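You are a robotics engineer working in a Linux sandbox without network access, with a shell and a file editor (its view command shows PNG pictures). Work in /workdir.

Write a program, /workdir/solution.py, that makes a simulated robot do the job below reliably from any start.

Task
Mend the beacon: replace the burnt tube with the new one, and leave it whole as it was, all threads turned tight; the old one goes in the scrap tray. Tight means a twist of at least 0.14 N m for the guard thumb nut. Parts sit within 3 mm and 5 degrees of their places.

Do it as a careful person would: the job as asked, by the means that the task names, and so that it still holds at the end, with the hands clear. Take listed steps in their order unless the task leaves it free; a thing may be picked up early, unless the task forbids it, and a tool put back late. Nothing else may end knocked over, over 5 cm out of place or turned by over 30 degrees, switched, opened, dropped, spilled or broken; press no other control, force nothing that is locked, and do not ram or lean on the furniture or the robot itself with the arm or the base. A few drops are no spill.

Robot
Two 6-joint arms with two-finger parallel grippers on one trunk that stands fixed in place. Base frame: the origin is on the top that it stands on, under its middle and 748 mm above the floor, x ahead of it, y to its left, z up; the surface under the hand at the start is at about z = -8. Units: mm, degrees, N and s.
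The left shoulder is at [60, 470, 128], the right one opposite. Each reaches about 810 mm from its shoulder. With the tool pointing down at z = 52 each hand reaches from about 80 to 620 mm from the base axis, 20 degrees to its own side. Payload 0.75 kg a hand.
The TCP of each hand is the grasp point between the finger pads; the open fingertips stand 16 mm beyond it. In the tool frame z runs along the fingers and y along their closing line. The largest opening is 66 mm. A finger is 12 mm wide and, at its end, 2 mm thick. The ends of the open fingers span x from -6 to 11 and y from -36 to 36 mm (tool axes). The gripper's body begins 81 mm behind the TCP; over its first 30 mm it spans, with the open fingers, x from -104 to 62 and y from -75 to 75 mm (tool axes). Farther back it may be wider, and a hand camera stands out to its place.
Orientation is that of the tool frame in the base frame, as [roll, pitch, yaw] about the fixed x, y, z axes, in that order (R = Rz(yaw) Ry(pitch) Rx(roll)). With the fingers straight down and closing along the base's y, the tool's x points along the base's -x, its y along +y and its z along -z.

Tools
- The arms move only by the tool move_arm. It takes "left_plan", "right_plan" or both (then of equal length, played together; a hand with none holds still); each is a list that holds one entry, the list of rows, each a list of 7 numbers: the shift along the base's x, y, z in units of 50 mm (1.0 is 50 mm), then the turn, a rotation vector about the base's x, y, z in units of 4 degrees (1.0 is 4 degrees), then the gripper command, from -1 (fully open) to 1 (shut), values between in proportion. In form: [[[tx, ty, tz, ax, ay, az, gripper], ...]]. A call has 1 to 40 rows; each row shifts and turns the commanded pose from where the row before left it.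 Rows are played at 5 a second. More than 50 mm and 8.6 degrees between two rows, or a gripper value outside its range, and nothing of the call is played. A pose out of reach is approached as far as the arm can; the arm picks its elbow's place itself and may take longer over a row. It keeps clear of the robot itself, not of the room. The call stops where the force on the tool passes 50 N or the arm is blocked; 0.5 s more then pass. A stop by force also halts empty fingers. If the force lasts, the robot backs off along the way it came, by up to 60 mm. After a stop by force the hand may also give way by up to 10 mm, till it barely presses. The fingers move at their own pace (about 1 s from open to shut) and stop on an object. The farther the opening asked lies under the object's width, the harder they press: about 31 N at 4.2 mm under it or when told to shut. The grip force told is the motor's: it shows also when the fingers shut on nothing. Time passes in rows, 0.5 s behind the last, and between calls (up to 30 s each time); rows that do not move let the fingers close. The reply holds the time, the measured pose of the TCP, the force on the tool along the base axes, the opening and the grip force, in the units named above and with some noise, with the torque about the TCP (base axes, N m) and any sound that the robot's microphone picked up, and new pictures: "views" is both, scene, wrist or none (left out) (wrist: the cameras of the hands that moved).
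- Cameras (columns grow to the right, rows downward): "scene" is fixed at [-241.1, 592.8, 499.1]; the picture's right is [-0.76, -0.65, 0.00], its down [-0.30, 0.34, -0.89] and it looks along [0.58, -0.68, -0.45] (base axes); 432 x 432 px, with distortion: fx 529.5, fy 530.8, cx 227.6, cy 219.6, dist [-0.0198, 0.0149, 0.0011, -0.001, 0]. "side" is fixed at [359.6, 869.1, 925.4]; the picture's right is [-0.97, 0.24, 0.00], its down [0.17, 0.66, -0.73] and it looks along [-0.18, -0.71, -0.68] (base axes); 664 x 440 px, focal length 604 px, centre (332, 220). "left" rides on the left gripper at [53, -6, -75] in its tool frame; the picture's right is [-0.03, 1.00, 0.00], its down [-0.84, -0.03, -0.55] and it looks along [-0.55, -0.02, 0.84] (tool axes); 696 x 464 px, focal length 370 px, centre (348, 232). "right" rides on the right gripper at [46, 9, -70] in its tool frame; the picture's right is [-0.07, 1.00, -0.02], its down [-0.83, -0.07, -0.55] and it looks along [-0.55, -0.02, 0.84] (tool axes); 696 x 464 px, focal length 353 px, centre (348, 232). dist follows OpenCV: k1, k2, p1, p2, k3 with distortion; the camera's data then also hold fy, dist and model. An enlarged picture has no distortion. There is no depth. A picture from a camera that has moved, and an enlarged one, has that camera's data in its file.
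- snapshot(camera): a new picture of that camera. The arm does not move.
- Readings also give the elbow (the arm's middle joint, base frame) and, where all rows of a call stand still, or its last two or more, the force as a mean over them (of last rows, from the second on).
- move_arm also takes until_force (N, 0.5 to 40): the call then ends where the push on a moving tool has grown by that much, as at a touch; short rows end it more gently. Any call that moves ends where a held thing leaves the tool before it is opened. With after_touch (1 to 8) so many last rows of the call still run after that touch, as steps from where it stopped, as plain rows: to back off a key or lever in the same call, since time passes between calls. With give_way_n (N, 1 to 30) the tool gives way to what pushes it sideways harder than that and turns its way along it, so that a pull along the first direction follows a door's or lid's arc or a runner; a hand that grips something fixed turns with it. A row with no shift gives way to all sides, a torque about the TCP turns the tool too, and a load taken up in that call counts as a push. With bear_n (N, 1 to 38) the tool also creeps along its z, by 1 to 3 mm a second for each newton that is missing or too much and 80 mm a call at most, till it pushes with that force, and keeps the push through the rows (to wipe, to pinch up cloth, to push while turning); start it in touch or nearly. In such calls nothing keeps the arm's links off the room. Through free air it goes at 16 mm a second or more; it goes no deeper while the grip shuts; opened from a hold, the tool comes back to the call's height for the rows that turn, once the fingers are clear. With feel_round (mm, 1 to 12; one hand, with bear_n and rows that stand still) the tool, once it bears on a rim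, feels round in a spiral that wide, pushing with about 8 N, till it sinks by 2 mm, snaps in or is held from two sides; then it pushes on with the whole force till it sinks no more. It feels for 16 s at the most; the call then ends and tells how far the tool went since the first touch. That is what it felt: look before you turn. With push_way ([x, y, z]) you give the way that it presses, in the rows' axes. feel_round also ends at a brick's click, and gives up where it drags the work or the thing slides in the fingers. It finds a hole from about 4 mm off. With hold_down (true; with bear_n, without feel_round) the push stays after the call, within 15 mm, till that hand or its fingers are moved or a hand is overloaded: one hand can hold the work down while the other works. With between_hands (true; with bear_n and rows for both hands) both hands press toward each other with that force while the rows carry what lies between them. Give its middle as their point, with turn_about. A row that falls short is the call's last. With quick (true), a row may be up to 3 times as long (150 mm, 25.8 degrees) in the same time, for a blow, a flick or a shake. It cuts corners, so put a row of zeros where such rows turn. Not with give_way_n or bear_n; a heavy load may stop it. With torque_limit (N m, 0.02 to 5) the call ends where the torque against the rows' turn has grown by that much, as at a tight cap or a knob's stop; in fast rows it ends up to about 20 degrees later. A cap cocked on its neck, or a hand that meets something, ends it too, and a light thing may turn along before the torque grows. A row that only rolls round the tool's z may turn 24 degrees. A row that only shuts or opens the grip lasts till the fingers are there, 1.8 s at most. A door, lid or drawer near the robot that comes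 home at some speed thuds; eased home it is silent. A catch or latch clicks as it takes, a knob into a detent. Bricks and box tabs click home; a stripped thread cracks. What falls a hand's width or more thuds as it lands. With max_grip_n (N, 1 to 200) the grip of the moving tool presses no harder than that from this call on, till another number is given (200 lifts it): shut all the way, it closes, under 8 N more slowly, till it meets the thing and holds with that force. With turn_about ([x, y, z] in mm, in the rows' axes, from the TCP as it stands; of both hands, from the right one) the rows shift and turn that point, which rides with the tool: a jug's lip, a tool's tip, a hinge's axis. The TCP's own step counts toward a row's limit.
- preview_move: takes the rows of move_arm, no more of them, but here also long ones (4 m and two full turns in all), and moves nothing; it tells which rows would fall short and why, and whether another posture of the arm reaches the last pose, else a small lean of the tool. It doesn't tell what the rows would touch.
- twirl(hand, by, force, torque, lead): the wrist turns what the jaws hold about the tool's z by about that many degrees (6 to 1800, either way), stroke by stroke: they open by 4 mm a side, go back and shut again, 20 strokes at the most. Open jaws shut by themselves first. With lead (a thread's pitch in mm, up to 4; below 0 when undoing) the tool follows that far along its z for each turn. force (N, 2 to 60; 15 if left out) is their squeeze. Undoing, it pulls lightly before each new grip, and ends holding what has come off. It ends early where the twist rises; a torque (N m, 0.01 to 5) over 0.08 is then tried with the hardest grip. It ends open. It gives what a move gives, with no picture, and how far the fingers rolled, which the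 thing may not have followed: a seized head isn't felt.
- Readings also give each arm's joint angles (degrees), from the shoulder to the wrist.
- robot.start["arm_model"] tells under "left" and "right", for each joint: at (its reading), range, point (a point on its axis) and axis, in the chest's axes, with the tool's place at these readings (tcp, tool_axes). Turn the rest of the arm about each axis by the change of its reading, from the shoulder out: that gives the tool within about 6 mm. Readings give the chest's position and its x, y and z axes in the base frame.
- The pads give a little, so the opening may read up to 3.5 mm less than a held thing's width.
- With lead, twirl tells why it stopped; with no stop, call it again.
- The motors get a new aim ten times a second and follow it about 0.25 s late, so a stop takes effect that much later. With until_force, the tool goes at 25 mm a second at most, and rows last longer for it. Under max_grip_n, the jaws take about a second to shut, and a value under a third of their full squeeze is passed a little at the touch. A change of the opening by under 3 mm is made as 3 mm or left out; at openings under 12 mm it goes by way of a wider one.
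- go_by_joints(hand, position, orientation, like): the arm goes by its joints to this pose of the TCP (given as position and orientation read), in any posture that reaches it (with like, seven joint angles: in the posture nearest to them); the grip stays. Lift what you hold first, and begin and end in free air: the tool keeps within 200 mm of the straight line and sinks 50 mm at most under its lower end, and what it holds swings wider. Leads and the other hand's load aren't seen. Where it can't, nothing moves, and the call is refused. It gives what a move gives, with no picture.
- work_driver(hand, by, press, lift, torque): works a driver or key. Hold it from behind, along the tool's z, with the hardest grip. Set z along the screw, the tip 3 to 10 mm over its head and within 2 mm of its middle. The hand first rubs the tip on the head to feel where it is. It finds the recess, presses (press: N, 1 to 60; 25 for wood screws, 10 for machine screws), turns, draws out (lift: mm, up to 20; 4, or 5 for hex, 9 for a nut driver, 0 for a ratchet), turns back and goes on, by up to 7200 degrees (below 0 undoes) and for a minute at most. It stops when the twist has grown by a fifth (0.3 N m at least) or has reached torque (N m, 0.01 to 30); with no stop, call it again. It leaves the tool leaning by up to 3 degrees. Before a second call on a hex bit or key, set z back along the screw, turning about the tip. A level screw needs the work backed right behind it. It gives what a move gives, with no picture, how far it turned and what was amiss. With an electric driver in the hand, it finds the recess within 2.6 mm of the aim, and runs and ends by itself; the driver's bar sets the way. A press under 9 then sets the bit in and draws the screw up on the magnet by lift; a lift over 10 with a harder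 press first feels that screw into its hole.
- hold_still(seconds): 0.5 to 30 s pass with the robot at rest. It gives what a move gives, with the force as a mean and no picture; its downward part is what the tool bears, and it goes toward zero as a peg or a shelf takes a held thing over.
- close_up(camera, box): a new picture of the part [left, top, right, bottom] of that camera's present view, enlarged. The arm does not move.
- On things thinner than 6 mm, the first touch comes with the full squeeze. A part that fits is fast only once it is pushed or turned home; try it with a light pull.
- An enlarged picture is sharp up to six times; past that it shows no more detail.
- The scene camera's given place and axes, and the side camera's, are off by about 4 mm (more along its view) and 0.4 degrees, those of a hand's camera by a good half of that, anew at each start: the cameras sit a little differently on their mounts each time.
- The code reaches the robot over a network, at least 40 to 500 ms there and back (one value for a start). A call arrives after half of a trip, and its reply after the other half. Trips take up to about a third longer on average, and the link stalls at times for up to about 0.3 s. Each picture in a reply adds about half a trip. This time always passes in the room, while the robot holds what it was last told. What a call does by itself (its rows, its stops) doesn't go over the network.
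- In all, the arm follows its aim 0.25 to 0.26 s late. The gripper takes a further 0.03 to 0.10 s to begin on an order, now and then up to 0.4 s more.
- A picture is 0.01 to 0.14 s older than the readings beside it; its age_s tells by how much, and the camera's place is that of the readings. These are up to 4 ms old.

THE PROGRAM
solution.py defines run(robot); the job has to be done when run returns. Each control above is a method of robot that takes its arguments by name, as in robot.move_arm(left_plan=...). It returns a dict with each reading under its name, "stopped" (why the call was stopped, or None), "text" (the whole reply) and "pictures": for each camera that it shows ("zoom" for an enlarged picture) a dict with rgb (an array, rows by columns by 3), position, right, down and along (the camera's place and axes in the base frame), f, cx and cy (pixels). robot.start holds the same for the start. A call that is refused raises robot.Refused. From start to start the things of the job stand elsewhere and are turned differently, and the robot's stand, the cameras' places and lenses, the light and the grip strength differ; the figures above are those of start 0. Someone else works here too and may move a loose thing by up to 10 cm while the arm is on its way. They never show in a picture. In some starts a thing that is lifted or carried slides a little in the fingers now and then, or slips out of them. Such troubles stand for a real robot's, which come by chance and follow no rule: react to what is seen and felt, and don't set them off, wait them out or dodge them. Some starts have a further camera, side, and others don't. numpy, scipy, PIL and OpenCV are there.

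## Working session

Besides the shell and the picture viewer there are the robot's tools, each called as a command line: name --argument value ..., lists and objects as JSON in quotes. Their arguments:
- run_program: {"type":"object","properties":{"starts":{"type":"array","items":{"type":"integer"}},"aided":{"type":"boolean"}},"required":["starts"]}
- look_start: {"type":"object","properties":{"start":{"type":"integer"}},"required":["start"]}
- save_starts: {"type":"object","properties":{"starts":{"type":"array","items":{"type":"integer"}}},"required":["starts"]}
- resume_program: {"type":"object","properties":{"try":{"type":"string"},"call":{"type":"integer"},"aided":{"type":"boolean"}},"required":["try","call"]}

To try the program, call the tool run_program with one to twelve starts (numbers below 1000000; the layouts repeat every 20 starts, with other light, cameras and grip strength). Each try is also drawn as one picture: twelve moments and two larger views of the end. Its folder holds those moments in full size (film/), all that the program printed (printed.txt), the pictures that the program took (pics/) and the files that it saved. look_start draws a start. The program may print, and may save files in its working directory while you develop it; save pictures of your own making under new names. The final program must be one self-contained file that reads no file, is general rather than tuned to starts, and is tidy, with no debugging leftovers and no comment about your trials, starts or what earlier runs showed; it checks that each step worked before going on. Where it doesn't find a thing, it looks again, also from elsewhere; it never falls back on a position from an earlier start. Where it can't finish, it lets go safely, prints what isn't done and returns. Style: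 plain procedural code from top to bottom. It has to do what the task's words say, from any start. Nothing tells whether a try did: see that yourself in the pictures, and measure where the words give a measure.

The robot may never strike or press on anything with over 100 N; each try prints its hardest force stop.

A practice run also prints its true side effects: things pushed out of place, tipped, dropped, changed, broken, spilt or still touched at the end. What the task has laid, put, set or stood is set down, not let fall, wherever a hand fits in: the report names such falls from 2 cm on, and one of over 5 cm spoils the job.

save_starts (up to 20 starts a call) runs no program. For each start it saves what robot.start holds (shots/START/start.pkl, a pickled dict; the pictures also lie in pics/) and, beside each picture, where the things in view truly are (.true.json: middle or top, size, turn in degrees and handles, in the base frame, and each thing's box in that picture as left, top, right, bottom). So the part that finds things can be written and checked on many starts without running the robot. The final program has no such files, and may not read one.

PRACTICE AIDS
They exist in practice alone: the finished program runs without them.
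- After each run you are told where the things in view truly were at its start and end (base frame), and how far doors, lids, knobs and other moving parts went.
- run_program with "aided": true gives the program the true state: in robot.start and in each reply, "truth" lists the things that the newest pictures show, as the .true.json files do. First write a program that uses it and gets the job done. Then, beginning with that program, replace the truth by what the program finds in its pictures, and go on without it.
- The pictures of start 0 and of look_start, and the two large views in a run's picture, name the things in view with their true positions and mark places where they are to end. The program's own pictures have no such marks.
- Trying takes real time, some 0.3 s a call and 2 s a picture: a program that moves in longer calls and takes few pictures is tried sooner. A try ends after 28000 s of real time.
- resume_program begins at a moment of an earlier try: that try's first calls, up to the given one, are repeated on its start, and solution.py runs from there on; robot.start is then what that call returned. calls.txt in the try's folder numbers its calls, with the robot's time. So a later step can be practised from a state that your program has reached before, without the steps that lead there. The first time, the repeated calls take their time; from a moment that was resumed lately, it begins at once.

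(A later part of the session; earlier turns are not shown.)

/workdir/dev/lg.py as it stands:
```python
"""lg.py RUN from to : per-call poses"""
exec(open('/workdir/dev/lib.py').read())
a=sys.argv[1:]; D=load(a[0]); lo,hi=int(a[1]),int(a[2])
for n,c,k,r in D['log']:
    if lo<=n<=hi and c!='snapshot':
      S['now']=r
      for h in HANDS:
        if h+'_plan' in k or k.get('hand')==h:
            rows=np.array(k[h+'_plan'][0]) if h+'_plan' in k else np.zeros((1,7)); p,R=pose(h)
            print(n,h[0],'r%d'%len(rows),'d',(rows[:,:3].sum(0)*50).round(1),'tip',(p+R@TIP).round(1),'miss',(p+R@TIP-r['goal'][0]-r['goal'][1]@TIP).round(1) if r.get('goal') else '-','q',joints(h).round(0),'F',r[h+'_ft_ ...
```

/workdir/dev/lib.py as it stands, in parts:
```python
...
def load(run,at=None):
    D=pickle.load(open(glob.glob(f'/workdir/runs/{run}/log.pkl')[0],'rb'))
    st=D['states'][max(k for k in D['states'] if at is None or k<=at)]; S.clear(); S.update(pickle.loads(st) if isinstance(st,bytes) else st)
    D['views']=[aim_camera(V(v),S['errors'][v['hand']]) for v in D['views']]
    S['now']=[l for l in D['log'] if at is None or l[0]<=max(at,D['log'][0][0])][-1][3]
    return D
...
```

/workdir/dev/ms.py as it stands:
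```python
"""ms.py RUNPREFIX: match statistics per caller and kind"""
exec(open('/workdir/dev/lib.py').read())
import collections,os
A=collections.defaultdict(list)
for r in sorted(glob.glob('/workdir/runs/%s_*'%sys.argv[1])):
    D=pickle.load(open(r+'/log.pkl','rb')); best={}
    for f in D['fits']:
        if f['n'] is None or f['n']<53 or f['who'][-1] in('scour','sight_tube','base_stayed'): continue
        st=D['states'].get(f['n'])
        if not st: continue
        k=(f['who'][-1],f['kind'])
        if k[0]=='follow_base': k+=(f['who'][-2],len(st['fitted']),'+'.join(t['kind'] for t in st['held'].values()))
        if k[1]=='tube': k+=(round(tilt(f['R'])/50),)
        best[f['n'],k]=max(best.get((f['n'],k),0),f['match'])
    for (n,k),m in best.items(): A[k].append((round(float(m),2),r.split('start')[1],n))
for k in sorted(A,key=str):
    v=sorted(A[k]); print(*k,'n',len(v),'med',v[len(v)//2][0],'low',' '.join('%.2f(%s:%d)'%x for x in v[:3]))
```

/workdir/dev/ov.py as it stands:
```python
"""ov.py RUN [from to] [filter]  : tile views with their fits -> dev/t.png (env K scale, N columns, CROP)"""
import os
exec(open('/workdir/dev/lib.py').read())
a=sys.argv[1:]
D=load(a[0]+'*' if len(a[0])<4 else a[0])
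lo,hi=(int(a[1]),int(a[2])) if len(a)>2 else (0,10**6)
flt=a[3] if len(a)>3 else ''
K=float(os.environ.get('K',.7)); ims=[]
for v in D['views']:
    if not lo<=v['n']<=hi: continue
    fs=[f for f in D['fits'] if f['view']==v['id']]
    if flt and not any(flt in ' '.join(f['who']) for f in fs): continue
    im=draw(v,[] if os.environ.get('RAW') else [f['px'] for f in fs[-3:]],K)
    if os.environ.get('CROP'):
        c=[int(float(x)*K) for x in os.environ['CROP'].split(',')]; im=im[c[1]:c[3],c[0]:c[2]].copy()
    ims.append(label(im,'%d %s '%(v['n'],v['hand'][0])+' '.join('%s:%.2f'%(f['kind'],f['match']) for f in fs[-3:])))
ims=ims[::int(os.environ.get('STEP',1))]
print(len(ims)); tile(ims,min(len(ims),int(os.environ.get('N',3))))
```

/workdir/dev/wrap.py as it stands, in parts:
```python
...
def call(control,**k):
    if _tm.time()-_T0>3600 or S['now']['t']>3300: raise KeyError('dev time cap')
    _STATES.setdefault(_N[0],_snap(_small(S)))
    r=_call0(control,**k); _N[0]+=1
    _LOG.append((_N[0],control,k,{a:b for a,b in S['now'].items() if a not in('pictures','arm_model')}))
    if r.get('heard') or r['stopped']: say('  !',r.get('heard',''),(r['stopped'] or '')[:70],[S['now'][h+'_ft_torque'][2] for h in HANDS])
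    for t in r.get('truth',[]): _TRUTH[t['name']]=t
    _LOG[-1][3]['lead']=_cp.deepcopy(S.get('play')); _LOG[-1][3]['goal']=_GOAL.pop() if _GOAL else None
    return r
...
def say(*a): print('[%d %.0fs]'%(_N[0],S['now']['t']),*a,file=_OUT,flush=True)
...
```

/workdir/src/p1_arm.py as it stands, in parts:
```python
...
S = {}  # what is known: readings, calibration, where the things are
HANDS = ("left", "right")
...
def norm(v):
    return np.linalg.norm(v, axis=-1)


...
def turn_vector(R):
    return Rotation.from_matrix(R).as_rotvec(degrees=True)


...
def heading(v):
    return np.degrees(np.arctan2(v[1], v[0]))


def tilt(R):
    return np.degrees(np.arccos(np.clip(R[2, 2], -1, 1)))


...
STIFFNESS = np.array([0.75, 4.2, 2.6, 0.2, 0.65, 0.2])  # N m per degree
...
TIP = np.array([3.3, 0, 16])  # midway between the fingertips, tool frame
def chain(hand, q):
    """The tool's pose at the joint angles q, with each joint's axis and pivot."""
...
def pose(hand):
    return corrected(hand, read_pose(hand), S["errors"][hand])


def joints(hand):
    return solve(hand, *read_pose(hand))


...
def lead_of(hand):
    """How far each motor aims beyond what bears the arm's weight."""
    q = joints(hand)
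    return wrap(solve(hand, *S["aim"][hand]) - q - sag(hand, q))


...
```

View /workdir/dev/t.png

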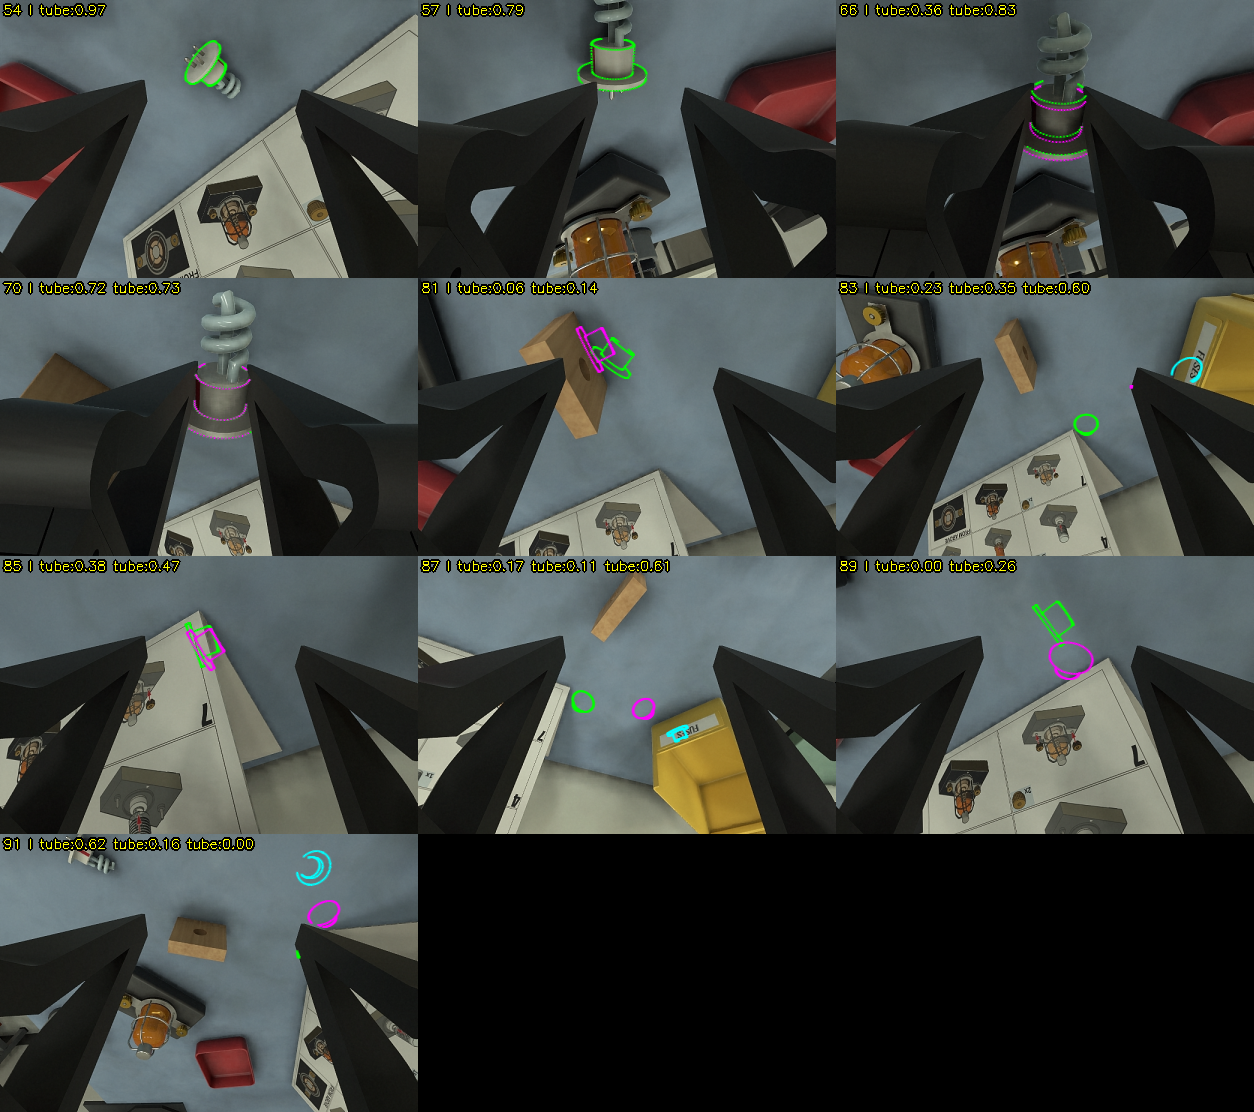

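View /workdir/runs/034_start18/film.png

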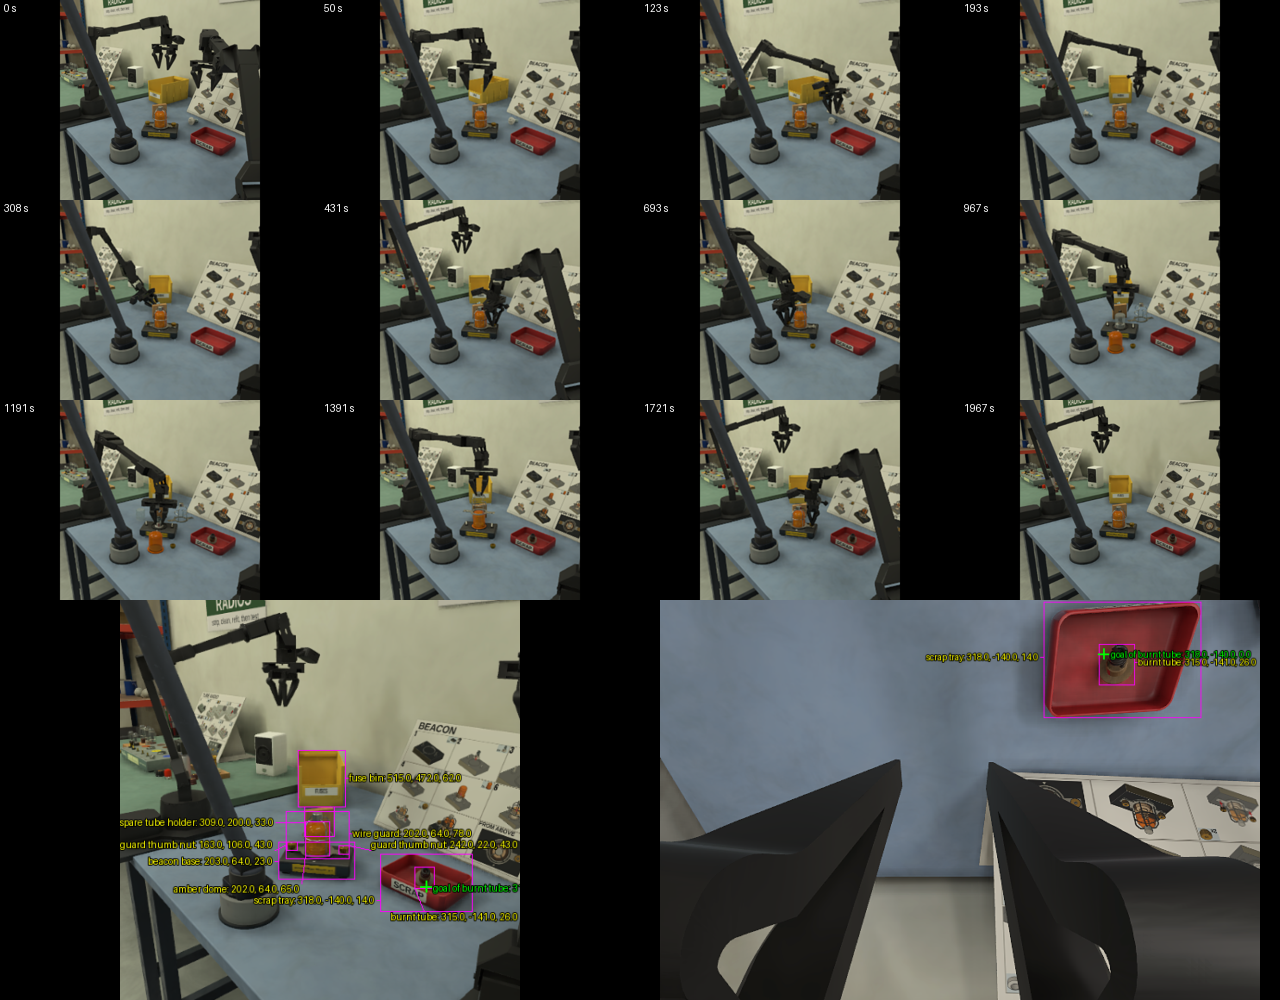

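```bash
cd /workdir && python dev/lg.py 034_start15 52 104 | cut -c1-130; K=.45 N=4 python dev/ov.py 034_start15 52 104; python - <<'E'
exec(open('/workdir/dev/lib.py').read())
D=load('034_start15',52)
t=S['things']['new tube']; print(t['p'],t['match'],tilt(t['R']))
for v in D['views'][:40]:
    print(v['n'],[(t['centre']) for t in v['truth'] if t['name'].startswith('new')],[(f['p'].round(0).tolist(),round(float(f['match']),2)) for f in D['fits'] if f['view']==v['id'] and 'sight_tube' in f['who']])
E
```

```text
52 r r5 d [ 104.9 -134.2   28.1] tip [ 305.7 -327.5  316.2] miss [-1.   2.5  2.2] q [ 30.   1.  69.   1. 112.  29.] F [-2.3, -0.7,
53 l r9 d [ -71.3  172.5 -110.5] tip [243.8 560.2 219.2] miss [-1.1  2.   1.1] q [ 28. -19. 105.  -4.  94.   0.] F [3.2, 0.7, 3.5]
54 l r4 d [  2.8  -1.3 -68.5] tip [243.4 558.8 152.3] miss [-1.5  0.6 -0.7] q [ 27. -17. 117.  -4.  82.   0.] F [-0.5, 0.9, 1.9] T
56 l r4 d [-0.7 -0.5 70.8] tip [244.9 557.3 215.1] miss [ 1.5 -1.5 -3. ] q [ 27. -18. 106.  -4.  94.  -0.] F [-1.3, 0.1, -2.4] T -
57 l r5 d [42.9 12.8 76.4] tip [286.5 566.9 292.4] miss [-0.3 -0.9 -0.4] q [ 25.   2.  75.  -4. 120.  -0.] F [-3.6, -0.8, -3.5] T 
59 l r8 d [  12.4 -139.7  -78.1] tip [314.1 425.4 220.2] miss [2.4 2.3 1.9] q [-10. -19. 107.  -1.  79. -70.] F [2.6, 1.3, 2.7] T 
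60 l r4 d [ -0.2  -1.3 -81.7] tip [309.8 424.1 140.4] miss [-1.9  1.  -1.3] q [-10. -18. 122.  -1.  63. -71.] F [1.2, 0.8, 1.9] T 
62 l r4 d [-1.7 -1.3 87.4] tip [308.8 424.6 219.4] miss [-1.   0.5  1.1] q [-10. -20. 108.  -1.  79. -70.] F [1.1, -0.2, -2.9] T 0
63 l r6 d [-11.2  61.1  57.5] tip [294.4 484.5 278. ] miss [ 1.  -1.1 -0.5] q [  6. -12.  89.  -4. 104. -79.] F [-3.7, -1.0, -4.3]
65 l r9 d [-91.7  52.5 -63.8] tip [193.1 541.6 219.4] miss [-1.4 -0.8 -0.1] q [ 30. -17. 106.  -4. 108.  -0.] F [3.3, 0.5, 1.9] T 
66 l r4 d [  4.9   1.6 -64.1] tip [195.9 542.7 155. ] miss [ 1.4  0.4 -2.1] q [ 30. -16. 117.  -4.  95.  -0.] F [-0.3, 0.5, 1.8] T
68 l r4 d [ 0.4  0.6 69.9] tip [195.9 542.4 219.8] miss [ 0.  -0.3  0.3] q [ 30. -17. 106.  -4. 108.  -0.] F [-0.2, 0.1, -2.9] T 0
69 l r17 d [ 97.8 -49.4  60.1] tip [310.9 492.9 282.3] miss [-1.  -0.7  1.2] q [   3.  -19.   95.    2.   91. -142.] F [-1.7, 1.0,
71 l r24 d [-48.8  54.  -66.3] tip [255.2 554.3 219.6] miss [0.9 1.6 1.4] q [ 26. -28. 113.  -6.  82.  67.] F [1.6, 0.7, 2.1] T 0.
72 l r5 d [   1.2   -0.3 -120.9] tip [253.7 553.   99.3] miss [-0.6  0.3 -0.7] q [ 26. -25. 134.  -6.  57.  69.] F [0.7, 0.3, 2.3]
74 l r5 d [  0.4  -1.4 123.7] tip [254.1 552.6 218.6] miss [ 0.3 -0.4  0.4] q [ 26. -28. 113.  -6.  82.  67.] F [-2.8, -0.2, -2.6]
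75 l r8 d [  67.3 -161.3   97.4] tip [326.4 380.6 314.9] miss [-0.3  0.6  0.9] q [-17.  -1.  72.  -4. 110. -19.] F [-3.3, 1.2, -4.
76 l r2 d [-22.3   0.7  -2.6] tip [308.5 381.5 313.5] miss [ 2.   0.9 -0.5] q [-18.  -4.  76.  -4. 110. -20.] F [5.4, -0.2, 4.7] T
77 r r2 d [-22.6   3.4  -4.5] tip [ 287.4 -326.   314.2] miss [1.6 1.6 0.2] q [ 32.  -2.  73.   1. 111.  31.] F [4.4, 1.7, 3.9] T 
78 l r5 d [  11.  -173.6    6.7] tip [312.4 199.8 314.3] miss [-1.6 -0.2 -0.5] q [-41.  22.  45. -12. 122. -46.] F [-5.1, 5.6, -6.
80 l r5 d [-106.2  -86.1    1.1] tip [203.8 109.6 315.6] miss [-0.2 -0.4  0.8] q [-62.  24.  42. -14. 120. -68.] F [-2.9, 5.6, -6.
82 l r4 d [-116.9   -4.2   -3. ] tip [ 87.6 100.2 310.5] miss [ 0.9  0.2 -3.5] q [-84.  16.  53.  -4. 113. -86.] F [1.5, -7.7, 3.8
84 l r4 d [-2.4 68.3  5.4] tip [ 80.1 170.1 317.5] miss [-0.8  0.1  1.1] q [-70.   4.  69. -26. 114. -79.] F [0.3, -6.1, 3.4] T 0.
86 l r5 d [129.4  63.6  -5. ] tip [215.7 241.5 315.2] miss [ 3.   1.5 -0.2] q [-45.   4.  69. -16. 119. -52.] F [-3.3, 3.0, -2.8] 
88 l r5 d [107.2 130.3  -2.7] tip [326.9 378.5 315. ] miss [ 0.2 -1.5  1. ] q [-17.  -1.  72.  -4. 110. -19.] F [-0.1, -0.6, 0.9] 
90 r r4 d [ 30.4 124.7   5.1] tip [ 313.3 -202.2  317. ] miss [-0.7 -2.2  2.2] q [ 42.  24.  42.   9. 123.  45.] F [-5.9, -6.3, -7
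92 r r5 d [-109.3   88.8   -0.8] tip [ 201.7 -109.2  317.2] miss [-2.3  0.8  2.4] q [ 63.  25.  40.  12. 121.  67.] F [-3.6, -6.7,
94 r r4 d [-115.6    3.7   -0.3] tip [  89.8 -101.2  313.8] miss [ 3.1 -1.2 -0.2] q [ 85.  17.  51.   1. 113.  84.] F [1.0, 6.7, 5
96 r r4 d [ -0.4 -67.8  -0.3] tip [  82.5 -169.1  316.8] miss [1.5 0.9 0.4] q [ 70.   5.  68.  24. 114.  78.] F [2.1, 4.8, 4.6] T 
98 r r5 d [128.3 -66.5  -1. ] tip [ 211.8 -240.1  316.3] miss [-0.9 -0.1  0.9] q [ 47.   5.  67.  14. 119.  51.] F [-3.0, -2.4, -4
100 r r4 d [ 87.6 -89.4  -2.2] tip [ 307.5 -328.9  314.8] miss [0.8 1.1 0.8] q [ 29.   1.  70.   1. 111.  28.] F [3.3, 3.3, 2.6] T
102 l r14 d [-292.4 -101.5 -103. ] tip [ 34.9 267.7 215.5] miss [-0.8  0.8 -0.4] q [-95. -19. 106.  -4.  94.  -1.] F [0.8, 0.7, 1.
103 l r5 d [   1.1   -2.6 -109.3] tip [ 35.8 266.9 107.4] miss [0.1 0.  0.9] q [-96. -15. 125.  -4.  72.  -0.] F [0.2, -0.4, 1.4] 
20
[303.93 575.15  14.1 ] 0.7503033721424414 102.9720302339482
4 [[26.0, 241.0, 11.0]] []
6 [[26.0, 241.0, 11.0]] []
8 [[26.0, 241.0, 11.0]] []
10 [[26.0, 241.0, 11.0]] [([-1.0, 34.0, 14.0], 0.6), ([36.0, 244.0, 6.0], 0.59), ([-60.0, -23.0, 14.0], 0.45), ([48.0, -3.0, 14.0], 0.58)]
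12 [[26.0, 241.0, 11.0]] [([153.0, -13.0, 14.0], 0.61), ([304.0, 575.0, 14.0], 0.75)]
14 [[26.0, 241.0, 11.0]] []
16 [[26.0, 241.0, 11.0]] []
18 [[26.0, 241.0, 11.0]] []
20 [[26.0, 241.0, 11.0]] [([141.0, -225.0, 14.0], 0.59)]
22 [[26.0, 241.0, 11.0]] [([40.0, 2.0, 14.0], 0.51)]
24 [[26.0, 241.0, 11.0]] []
26 [[26.0, 241.0, 11.0]] [([458.0, -204.0, 14.0], 0.48)]
29 [[26.0, 241.0, 11.0]] []
31 [[26.0, 241.0, 11.0]] [([128.0, -7.0, 14.0], 0.56)]
33 [[26.0, 241.0, 11.0]] [([212.0, -93.0, 6.0], 0.49), ([166.0, -43.0, 6.0], 0.45), ([52.0, -27.0, 14.0], 0.51)]
35 [[26.0, 241.0, 11.0]] [([196.0, -63.0, 14.0], 0.67), ([157.0, -15.0, 6.0], 0.5)]
37 [[26.0, 241.0, 11.0]] [([289.0, -132.0, 14.0], 0.34), ([-20.0, 29.0, 14.0], 0.66), ([-17.0, -43.0, 6.0], 0.47)]
39 [[26.0, 241.0, 11.0]] [([54.0, -67.0, 6.0], 0.61), ([-117.0, 351.0, 14.0], 0.0)]
44 [[26.0, 241.0, 11.0]] [([-19.0, 31.0, 14.0], 0.52)]
46 [[26.0, 241.0, 11.0]] [([63.0, 234.0, 6.0], 0.57), ([-95.0, 347.0, 5.0], 0.47), ([80.0, 167.0, 7.0], 0.53), ([109.0, 102.0, 14.0], 0.6), ([86.0, 122.0, 15.0], 0.34)]
48 [[26.0, 241.0, 11.0]] [([221.0, 63.0, 14.0], 0.6), ([38.0, -18.0, 14.0], 0.33), ([19.0, -38.0, 6.0], 0.44), ([33.0, 5.0, 14.0], 0.6)]
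50 [[26.0, 241.0, 11.0]] [([37.0, 10.0, 6.0], 0.49), ([36.0, 5.0, 14.0], 0.66), ([197.0, 144.0, 14.0], 0.48), ([151.0, 121.0, 14.0], 0.51)]
55 [[26.0, 241.0, 11.0]] []
58 [[26.0, 241.0, 11.0]] []
61 [[26.0, 241.0, 11.0]] []
64 [[26.0, 241.0, 11.0]] []
67 [[26.0, 241.0, 11.0]] []
70 [[26.0, 241.0, 11.0]] []
73 [[26.0, 241.0, 11.0]] []
79 [[26.0, 241.0, 11.0]] []
81 [[26.0, 241.0, 11.0]] []
83 [[26.0, 241.0, 11.0]] []
85 [[26.0, 241.0, 11.0]] []
87 [[26.0, 241.0, 11.0]] []
89 [[26.0, 241.0, 11.0]] []
91 [[26.0, 241.0, 11.0]] []
93 [[26.0, 241.0, 11.0]] []
95 [[26.0, 241.0, 11.0]] []
97 [[26.0, 241.0, 11.0]] []
99 [[26.0, 241.0, 11.0]] []
```

View /workdir/dev/t.png

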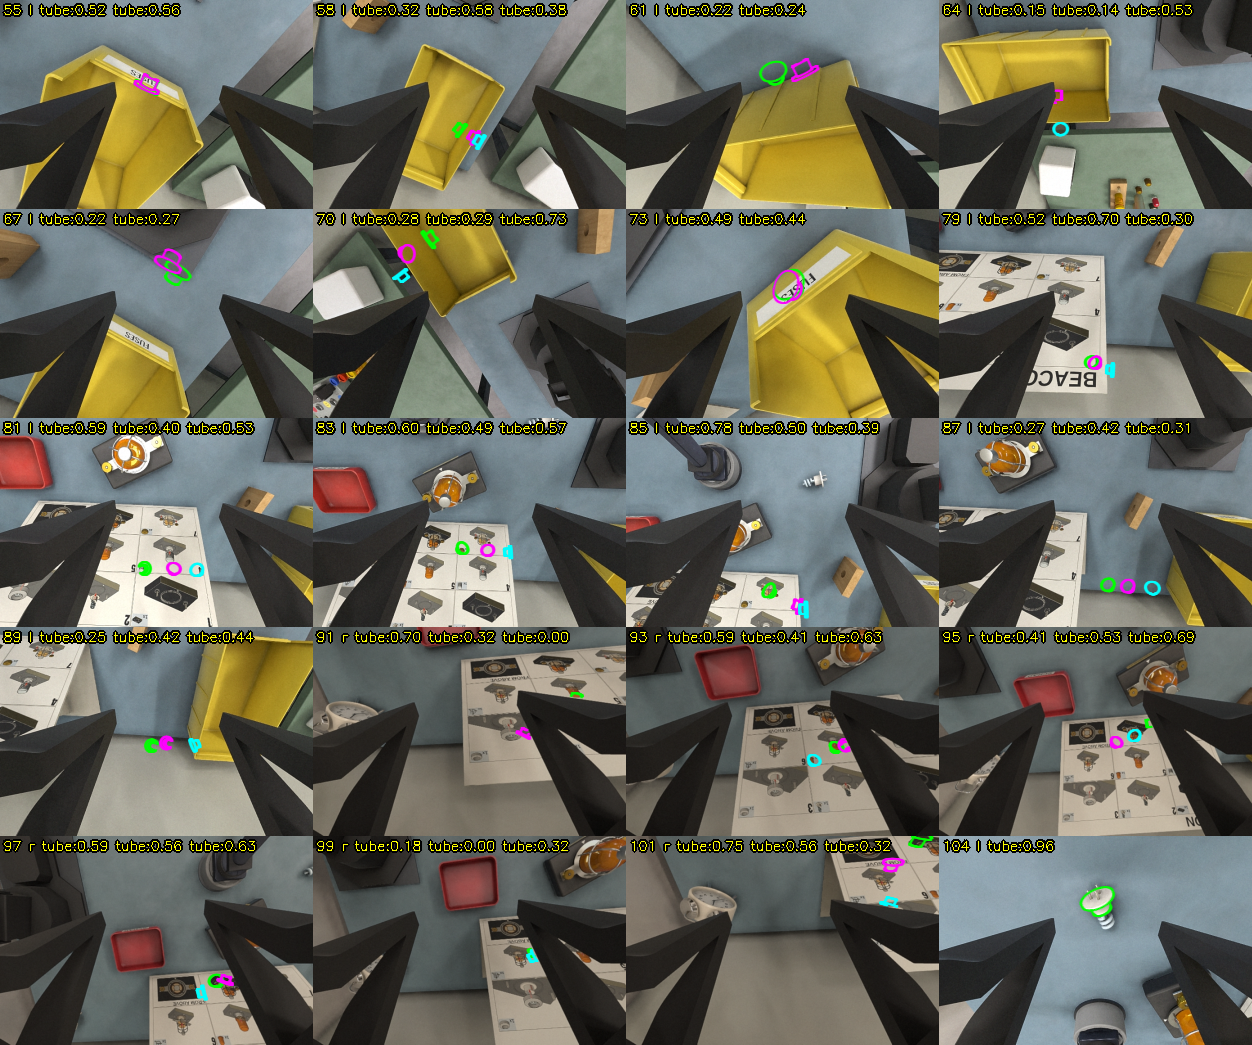

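```bash
cd /workdir && python dev/ms.py 034 | cut -c1-150; K=.7 N=3 python dev/ov.py 034_start11 750 758; python dev/lg.py 034_start6 420 456 | cut -c1-210 | tail -22
```

```text
follow_base base approach_base 0 tube n 10 med 0.85 low 0.79(6:541) 0.80(11:497) 0.80(12:514)
follow_base base approach_base 1  n 24 med 0.86 low 0.69(19:479) 0.75(19:434) 0.78(6:591)
follow_base base approach_base 1 ring n 10 med 0.83 low 0.79(12:563) 0.79(18:634) 0.81(19:610)
follow_base base approach_base 2  n 22 med 0.75 low 0.63(11:387) 0.65(17:385) 0.65(19:403)
follow_base base approach_base 2 lens n 10 med 0.79 low 0.74(7:643) 0.76(19:662) 0.78(6:667)
follow_base base approach_base 3  n 22 med 0.7 low 0.57(11:355) 0.59(12:366) 0.62(6:342)
follow_base base approach_base 3 dome n 10 med 0.81 low 0.78(11:661) 0.78(12:688) 0.79(9:698)
follow_base base approach_base 4  n 34 med 0.62 low 0.34(7:839) 0.37(19:821) 0.41(11:755)
follow_base base approach_base 4 guard n 10 med 0.72 low 0.55(7:784) 0.63(11:713) 0.68(18:788)
follow_base base approach_base 5  n 18 med 0.6 low 0.47(17:806) 0.53(9:803) 0.54(12:303)
follow_base base approach_base 5 nut n 6 med 0.78 low 0.71(6:834) 0.74(17:821) 0.74(18:852)
follow_base base approach_base 6  n 24 med 0.74 low 0.60(6:872) 0.63(17:844) 0.63(18:876)
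follow_base base approach_base 6 nut n 6 med 0.78 low 0.62(9:929) 0.66(6:947) 0.70(17:938)
follow_base base approach_base 7  n 24 med 0.71 low 0.58(6:981) 0.59(18:988) 0.59(9:952)
follow_base base bear_on_base 1  n 14 med 0.79 low 0.56(19:481) 0.66(6:461) 0.69(19:436)
follow_base base find_base 4  n 14 med 0.52 low 0.45(12:786) 0.45(12:790) 0.45(12:796)
follow_base base grip_burnt_tube 1  n 28 med 0.72 low 0.47(6:478) 0.49(6:476) 0.55(19:496)
follow_base base line_up 0 tube n 11 med 0.82 low 0.77(11:499) 0.78(19:563) 0.80(17:498)
follow_base base line_up 1 ring n 20 med 0.82 low 0.72(11:553) 0.76(19:625) 0.78(12:577)
follow_base base line_up 2 lens n 20 med 0.81 low 0.73(9:648) 0.76(19:664) 0.76(6:669)
follow_base base line_up 3 dome n 23 med 0.82 low 0.75(11:663) 0.77(12:704) 0.78(12:690)
follow_base base line_up 4 guard n 20 med 0.76 low 0.60(11:733) 0.64(6:779) 0.65(12:757)
follow_base base line_up 5 nut n 6 med 0.73 low 0.60(6:836) 0.63(9:820) 0.71(18:854)
follow_base base line_up 6 nut n 6 med 0.66 low 0.47(9:931) 0.58(17:940) 0.58(6:949)
measure_hold dome n 58 med 0.77 low 0.64(19:752) 0.65(19:732) 0.66(19:730)
measure_hold guard n 52 med 0.74 low 0.59(15:365) 0.64(7:829) 0.66(11:749)
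measure_hold lens n 52 med 0.89 low 0.73(18:461) 0.75(11:372) 0.79(10:398)
measure_hold nut n 48 med 0.87 low 0.71(9:931) 0.74(6:836) 0.76(7:180)
measure_hold ring n 52 med 0.81 low 0.58(12:605) 0.61(11:573) 0.62(18:666)
measure_hold tube 0 n 45 med 0.77 low 0.37(6:500) 0.68(9:551) 0.69(17:557)
measure_hold tube 1 n 22 med 0.74 low 0.51(7:515) 0.56(7:512) 0.61(9:508)
measure_hold tube 2 n 25 med 0.83 low 0.46(17:70) 0.47(15:546) 0.69(12:74)
see dome n 22 med 0.91 low 0.85(12:363) 0.85(12:677) 0.86(10:377)
see guard n 22 med 0.76 low 0.62(7:362) 0.68(7:774) 0.70(12:330)
see lens n 23 med 0.74 low 0.54(9:430) 0.60(9:636) 0.61(9:433)
see nut n 36 med 0.82 low 0.65(12:190) 0.68(10:212) 0.72(11:199)
see ring n 22 med 0.85 low 0.73(11:528) 0.73(18:625) 0.75(11:418)
see tube 0 n 60 med 0.82 low 0.59(12:502) 0.63(19:547) 0.65(10:114)
see tube 1 n 1 med 0.3 low 0.30(10:524)
see tube 2 n 51 med 0.7 low 0.00(18:89) 0.06(18:81) 0.22(15:61)
sight_nut base n 540 med 0.76 low 0.00(11:123) 0.00(11:136) 0.00(11:143)
sight_nut nut n 540 med 0.78 low 0.64(7:98) 0.64(7:124) 0.65(7:112)
sight_on_beacon dome n 22 med 0.9 low 0.81(19:758) 0.83(12:725) 0.83(9:734)
sight_on_beacon guard n 18 med 0.72 low 0.65(7:331) 0.66(13:822) 0.68(11:290)
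sight_on_beacon lens n 22 med 0.94 low 0.80(11:355) 0.80(11:643) 0.86(18:724)
sight_on_beacon nut n 48 med 0.85 low 0.61(6:872) 0.63(13:861) 0.65(6:870)
sight_on_beacon ring n 22 med 0.77 low 0.69(18:476) 0.72(15:455) 0.72(9:436)
sight_on_beacon tube 0 n 10 med 0.89 low 0.84(17:563) 0.84(8:515) 0.85(11:524)
2
435 r r3 d [2.2 2.7 7.9] tip [186.5 115.1  38.9] miss - q [ 74.  41.  81.  35.  21. 136.] F [-0.9, -1.8, -9.5] T 0.24 w 21.8 32.4  
436 r r3 d [2.2 2.5 8. ] tip [186.7 115.2  39.1] miss - q [ 74.  41.  81.  35.  21. 136.] F [-2.1, -6.2, -9.7] T 0.16 w 21.8 33.0  
437 r r3 d [2.2 2.4 8.1] tip [186.5 115.4  39.4] miss - q [ 73.  41.  81.  35.  21. 136.] F [-2.5, -6.1, -13.9] T 0.25 w 21.8 33.0  
438 r r3 d [2.2 2.3 8.1] tip [186.5 115.6  39.6] miss - q [ 73.  41.  81.  35.  21. 136.] F [-2.6, -6.9, -15.6] T 0.4 w 21.8 33.2  
439 r r3 d [2.2 2.1 8.2] tip [186.8 116.3  39.9] miss - q [ 74.  41.  81.  35.  21. 136.] F [-2.2, -7.9, -16.9] T 0.45 w 21.6 32.9  
440 r r3 d [2.2 2.  8.2] tip [186.8 116.6  40.1] miss - q [ 74.  41.  81.  35.  20. 136.] F [-3.8, -9.2, -21.3] T 0.48 w 21.6 33.0  
441 r r3 d [2.2 1.9 8.3] tip [186.8 117.6  41.1] miss - q [ 74.  41.  81.  36.  20. 135.] F [-4.1, -7.8, -23.5] T 0.32 w 21.6 32.9  
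442 r r3 d [2.1 1.7 8.3] tip [187.2 118.3  41.8] miss - q [ 73.  41.  81.  37.  20. 135.] F [-4.4, -6.9, -28.6] T 0.26 w 21.6 33.1  
443 r r3 d [2.1 1.6 8.4] tip [187.3 118.4  41.8] miss - q [ 74.  41.  81.  37.  20. 136.] F [-5.5, -12.9, -27.6] T 0.53 w 21.6 32.9  
444 r r3 d [2.1 1.5 8.4] tip [188.3 119.4  42.8] miss - q [ 74.  41.  81.  37.  19. 136.] F [-5.1, -8.8, -29.9] T 0.42 w 21.6 33.4  
445 r r3 d [2.1 1.3 8.5] tip [188.7 119.8  43.3] miss - q [ 73.  41.  81.  38.  19. 135.] F [-5.2, -10.8, -35.0] T 0.34 w 21.8 33.2  
446 r r3 d [2.1 1.2 8.5] tip [190.2 120.5  44.1] miss - q [ 73.  41.  81.  37.  19. 136.] F [-0.9, -1.5, -1.4] T -0.02 w 21.6 33.2 stopped in row 3 (right hand): the arm was blocked; the commanded pose is now t
447 r r1 d [0. 0. 0.] tip [190.1 120.4  44.1] miss - q [ 73.  41.  81.  38.  19. 136.] F [0.2, -1.2, -1.9] T -0.12 w 21.6 33.1  
448 r r2 d [0. 0. 0.] tip [190.2 120.4  44.1] miss - q [ 73.  41.  81.  37.  19. 136.] F [-0.1, -1.0, 0.0] T 0.05 w 37.6 0.3  
449 r r5 d [ -0.3 -92.4  29.9] tip [186.7  29.7  71.7] miss [-3.1 -0.3 -2. ] q [ 70.  25. 100.  45.  20. 122.] F [2.1, 6.2, -2.2] T -0.07 w 37.6 0.1  
450 l r8 d [ 12.1 -33.3  46.4] tip [201.3  85.   77.3] miss - q [ -59.    9.  133. -133.   27.  -33.] F [0.3, 1.5, -3.8] T -0.03 w 62.3 0.0  
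451 l r5 d [  8.8 -29.2 114.4] tip [214.6  50.7 189.7] miss [ 13.3 -34.3  42.4] q [ -61.   -0.  122. -113.   21.  -61.] F [1.3, 0.9, -3.8] T -0.09 w 62.3 0.0  
452 l r21 d [122.9 287.2 164.4] tip [335.6 348.6 354.3] miss [  8.9 -31.4  40.3] q [-19.  12.  50.  -8. 126. -28.] F [-4.2, 2.7, -6.0] T 0.07 w 62.3 0.0  
453 r r4 d [-4.2 -0.1 67. ] tip [188.   27.2 132.8] miss [ 1.3 -2.4 -3. ] q [ 70.  19.  95.  29.  29. 139.] F [0.1, 0.5, -3.4] T 0.03 w 37.6 0.1  
454 r r16 d [ 120.3 -352.   169.2] tip [ 305.4 -332.4  309.5] miss [-1.3 -2.4 -4.5] q [ 29.  -0.  72.  -0. 109.  29.] F [-4.3, -0.2, -4.2] T -0.04 w 37.6 0.0  
455 l r17 d [-146.6 -220.5 -202.2] tip [189.3 114.7 159.1] miss [ 3.3 -1.9 -0.5] q [ -59.  -10.  126.  -54.   25. -112.] F [0.9, 0.4, 2.4] T -0.12 w 62.3 0.0  
456 l r3 d [ -2.6   0.3 -54.7] tip [185.8 115.3 105.4] miss [-0.1 -1.3  1.5] q [-59.  -3. 132. -84.  21. -81.] F [0.8, 0.7, 2.4] T -0.04 w 62.3 0.1  
```

View /workdir/dev/t.png

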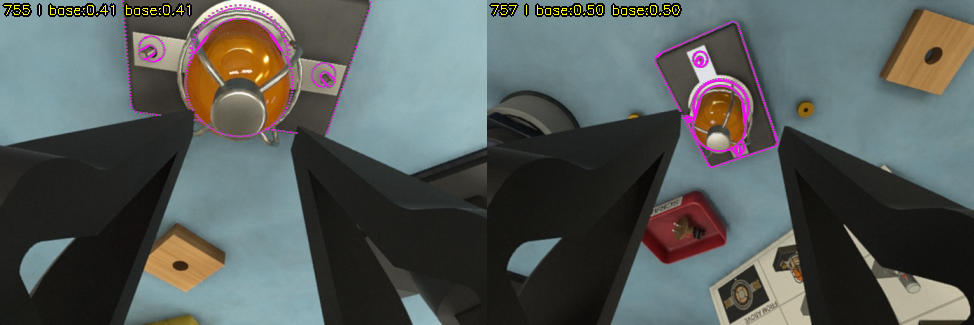

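```bash
cd /workdir && cat > dev/pl.py <<'E'
"""pl.py RUNPREFIX: summary of pulls"""
exec(open('/workdir/dev/lib.py').read())
import re
for r in sorted(glob.glob('/workdir/runs/%s_*'%sys.argv[1])):
    txt=open(r+'/say.txt').read()
    a=[int(x) for x in re.findall(r'\[(\d+) \d+s\] MARK pull_tube',txt)]; b=[int(x) for x in re.findall(r'\[(\d+) \d+s\]   pull_tube',txt)]
    if not a: continue
    D=load(r.split('/')[-1])
    for lo,hi in zip(a,b):
        L=[l for l in D['log'] if lo<l[0]<=hi and l[1]=='move_arm']
        i=[k for k,l in enumerate(L) if 'right_plan' in l[2] and l[3]['right_grasp_force']>15][0]
        j=[k for k,l in enumerate(L) if k>i and (l[3].get('heard') or l[3]['stopped'] or l[3]['right_grasp_force']<10)]
        j=j[0] if j else len(L)-1
        def tip(l,h): S['now']=l[3]; p,R=pose(h); return p+R@TIP,R
        b0=D['states'][L[i][0]]['base']
        print(r.split('start')[1],lo,L[i][0],'steps',j-i,L[j][3].get('heard'),'F',L[j-1][3]['right_ft_force'],'FL0',L[i][3]['left_ft_force'],'FL',L[j-1][3]['left_ft_force'],'dR',(tip(L[j-1],'right')[0]-tip(L[i],'right')[0]).round(1),'dL',(tip(L[j-1],'left')[0]-tip(L[i],'left')[0]).round(1),'rot',turn_vector(tip(L[j-1],'right')[1]@tip(L[i],'right')[1].T).round(1),'Ltip',(tip(L[i],'left')[0]-b0['p']).round(0),'to',[round(heading(-tip(L[i],h)[1][:,2])) for h in HANDS],'w',L[i][3]['right_width'])
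E
python dev/pl.py 034; K=.7 N=3 python dev/ov.py 034_start6 410 480
```

```text
10 448 480 steps 2 pop F [-12.7, -16.5, -14.4] FL0 [11.3, -12.1, 28.8] FL [10.0, -11.8, 29.1] dR [-0.4 -0.6  0.3] dL [0. 0. 0.] rot [-0.1 -0.2  0.2] Ltip [-2.  1.  8.] to [139, -40] w 22.2
11 418 445 steps 5 pop F [2.0, -1.6, -14.1] FL0 [0.9, 1.0, 0.5] FL [-0.9, 4.1, 4.3] dR [-0.2  3.3  4. ] dL [-0.7  0.6  0.1] rot [ 0.8 -0.6  0.5] Ltip [1. 2. 9.] to [69, -110] w 21.2
12 424 452 steps 10 pop F [-9.8, -26.4, -23.8] FL0 [6.9, -14.2, 33.1] FL [3.0, -4.0, 43.8] dR [0.6 2.8 3. ] dL [0.5 1.4 0.5] rot [ 1.2  1.6 -0.9] Ltip [1. 3. 8.] to [100, -95] w 21.0
13 466 498 steps 6 pop F [-5.3, -17.0, -11.4] FL0 [10.3, -13.0, 30.7] FL [6.0, -8.2, 35.2] dR [1.  1.  8.5] dL [0.  0.3 0.1] rot [ 0.9  4.5 -1.6] Ltip [-1.  1.  9.] to [125, -54] w 21.6
15 486 514 steps 13 pop F [-6.5, -17.9, -21.3] FL0 [0.7, -19.8, 27.2] FL [0.4, -7.3, 35.7] dR [1.9 5.6 6.7] dL [1.5 1.4 0.5] rot [ 1.4  3.6 -3.5] Ltip [1. 3. 8.] to [90, -84] w 21.5
17 414 442 steps 9 pop F [-8.7, -17.1, -15.5] FL0 [1.6, -8.1, 32.6] FL [1.8, -3.7, 34.4] dR [1.7 1.4 4.5] dL [0.3 0.3 0.1] rot [ 1.5  2.6 -1.7] Ltip [4. 8. 8.] to [91, -90] w 21.4
18 506 536 steps 7 pop F [-4.8, -17.7, -18.3] FL0 [9.6, -12.7, 28.9] FL [3.8, -0.5, 36.8] dR [1.1 1.  8.7] dL [0.9 1.2 0.5] rot [ 1.2  3.7 -1.6] Ltip [-1.  1.  9.] to [125, -55] w 20.5
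19 430 457 steps 15 None F [0.6, 1.8, -5.0] FL0 [2.4, -15.7, 31.8] FL [4.2, -12.3, 34.0] dR [2.3 5.5 5.9] dL [2.3 3.1 0.9] rot [ 1.6  2.7 -3.2] Ltip [2. 1. 8.] to [80, -85] w 21.1
19 476 505 steps 4 pop F [-4.3, -9.3, -7.2] FL0 [-1.7, 0.5, 43.1] FL [-1.3, -0.2, 42.9] dR [-0.8  1.8  5.7] dL [0. 0. 0.] rot [ 0.6  0.5 -0.2] Ltip [-2.  7.  7.] to [79, -85] w 30.5
6 407 433 steps 13 None F [-5.2, -10.8, -35.0] FL0 [1.5, -10.7, 30.7] FL [0.4, 2.8, 41.5] dR [2.4 4.8 4.5] dL [1.2 2.  0.6] rot [ 1.8  2.3 -2.4] Ltip [1. 3. 7.] to [95, -90] w 21.8
6 452 485 steps 8 pop F [-3.6, -14.2, -22.8] FL0 [2.8, -18.3, 26.1] FL [0.0, -7.2, 35.8] dR [0.7 1.3 2. ] dL [-0.2  0.9  0.4] rot [ 0.6  1.6 -1.1] Ltip [0. 2. 7.] to [95, -90] w 21.6
7 463 492 steps 12 pop F [-6.6, -23.3, -20.6] FL0 [-0.7, -10.4, 29.6] FL [-0.1, -1.3, 34.5] dR [2.1 2.9 5.4] dL [0.8 1.1 0.2] rot [ 0.9  3.5 -2.5] Ltip [4. 6. 8.] to [86, -75] w 21.2
8 406 434 steps 3 pop F [1.5, -0.3, -9.5] FL0 [0.7, -0.3, 0.2] FL [-0.2, 0.1, 0.2] dR [-0.7  2.5  2. ] dL [-0.1  0.   0.1] rot [ 0.5 -0.4  0.8] Ltip [4. 4. 9.] to [55, -125] w 20.8
9 462 491 steps 9 pop F [-4.0, -18.5, -20.6] FL0 [0.9, -11.0, 33.0] FL [0.9, -2.5, 38.7] dR [1.1 2.8 4.2] dL [0.4 0.7 0.2] rot [ 0.7  2.  -1.6] Ltip [1. 1. 8.] to [85, -79] w 20.7
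8
```

View /workdir/dev/t.png

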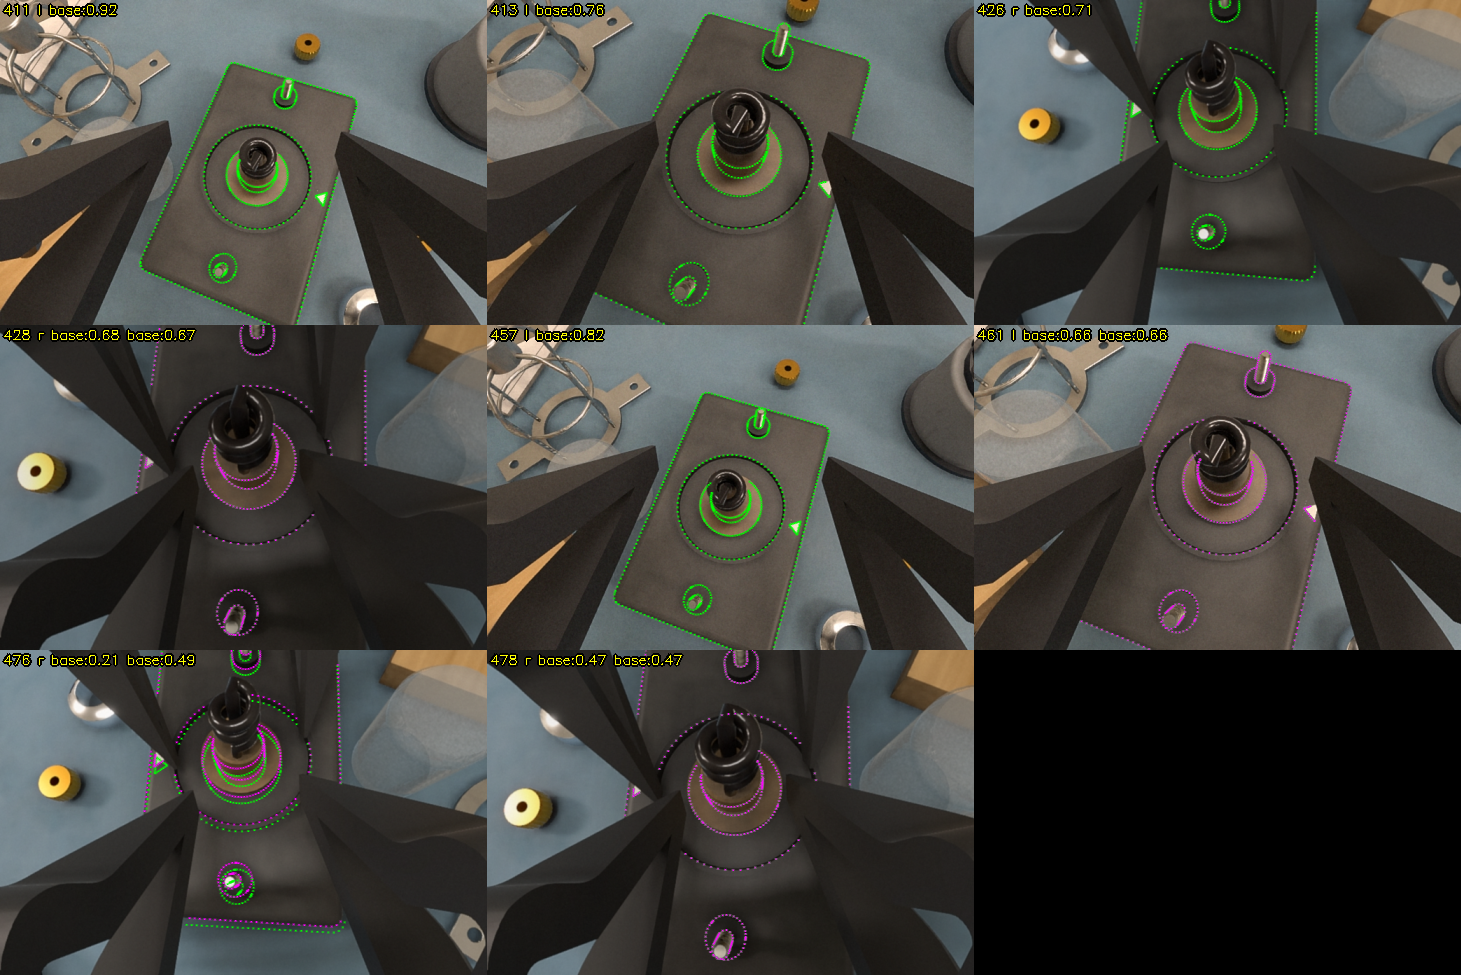

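```bash
cd /workdir && cat > dev/ks.py <<'E'
exec(open('/workdir/dev/lib.py').read())
import re
import matplotlib; matplotlib.use('Agg'); import matplotlib.pyplot as plt
fig,ax=plt.subplots(2,6,figsize=(20,8))
for r in sorted(glob.glob('/workdir/runs/%s_*'%sys.argv[1])):
    txt=open(r+'/say.txt').read()
    a=[int(x) for x in re.findall(r'\[(\d+) \d+s\] MARK pull_tube',txt)]; b=[int(x) for x in re.findall(r'\[(\d+) \d+s\]   pull_tube',txt)]
    D=load(r.split('/')[-1])
    for lo,hi in zip(a,b):
      for k,h in enumerate(HANDS):
        rows=[]
        for n,c,kw,rep in D['log']:
            if lo<n<=hi and h+'_plan' in kw and n in D['states']:
                S['now']=rep; S['aim']=D['states'][n]['aim']
                q=joints(h); p,R,axes,piv=chain(h,q); lead=lead_of(h)
                tau=np.cross(axes,p-piv)@rep[h+'_ft_force']/1000+axes@rep[h+'_ft_torque']
                off=norm(S['aim'][h][0]-p)
                if rep['stopped'] and 'blocked' in rep['stopped']:
                    a0=D['states'][n-1]['aim'][h]; rr=np.array(kw[h+'_plan'][0]); 
                    print(r[-7:],n,h,rep['stopped'][:70],'off before %.0f'%norm(a0[0]-p),'rows',[round(norm(a0[0]+50*rr[:i+1,:3].sum(0)-p)) for i in range(len(rr))])
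                if off>18: rows.append(np.r_[lead,-tau])
        rows=np.array(rows).reshape(-1,12)
        for j in range(6): ax[k,j].plot(rows[:,j],rows[:,6+j],'.-',lw=.5)
for k in range(2):
    for j in range(6):
        x=np.array(ax[k,j].get_xlim()); ax[k,j].plot(x,x*STIFFNESS[j],'k--'); ax[k,j].grid()
plt.tight_layout(); plt.savefig('/workdir/dev/t.png',dpi=70)
E
python dev/ks.py 034
```

```text
Traceback (most recent call last):
  File "/workdir/dev/ks.py", line 3, in <module>
    import matplotlib; matplotlib.use('Agg'); import matplotlib.pyplot as plt
    ^^^^^^^^^^^^^^^^^
ModuleNotFoundError: No module named 'matplotlib'
```

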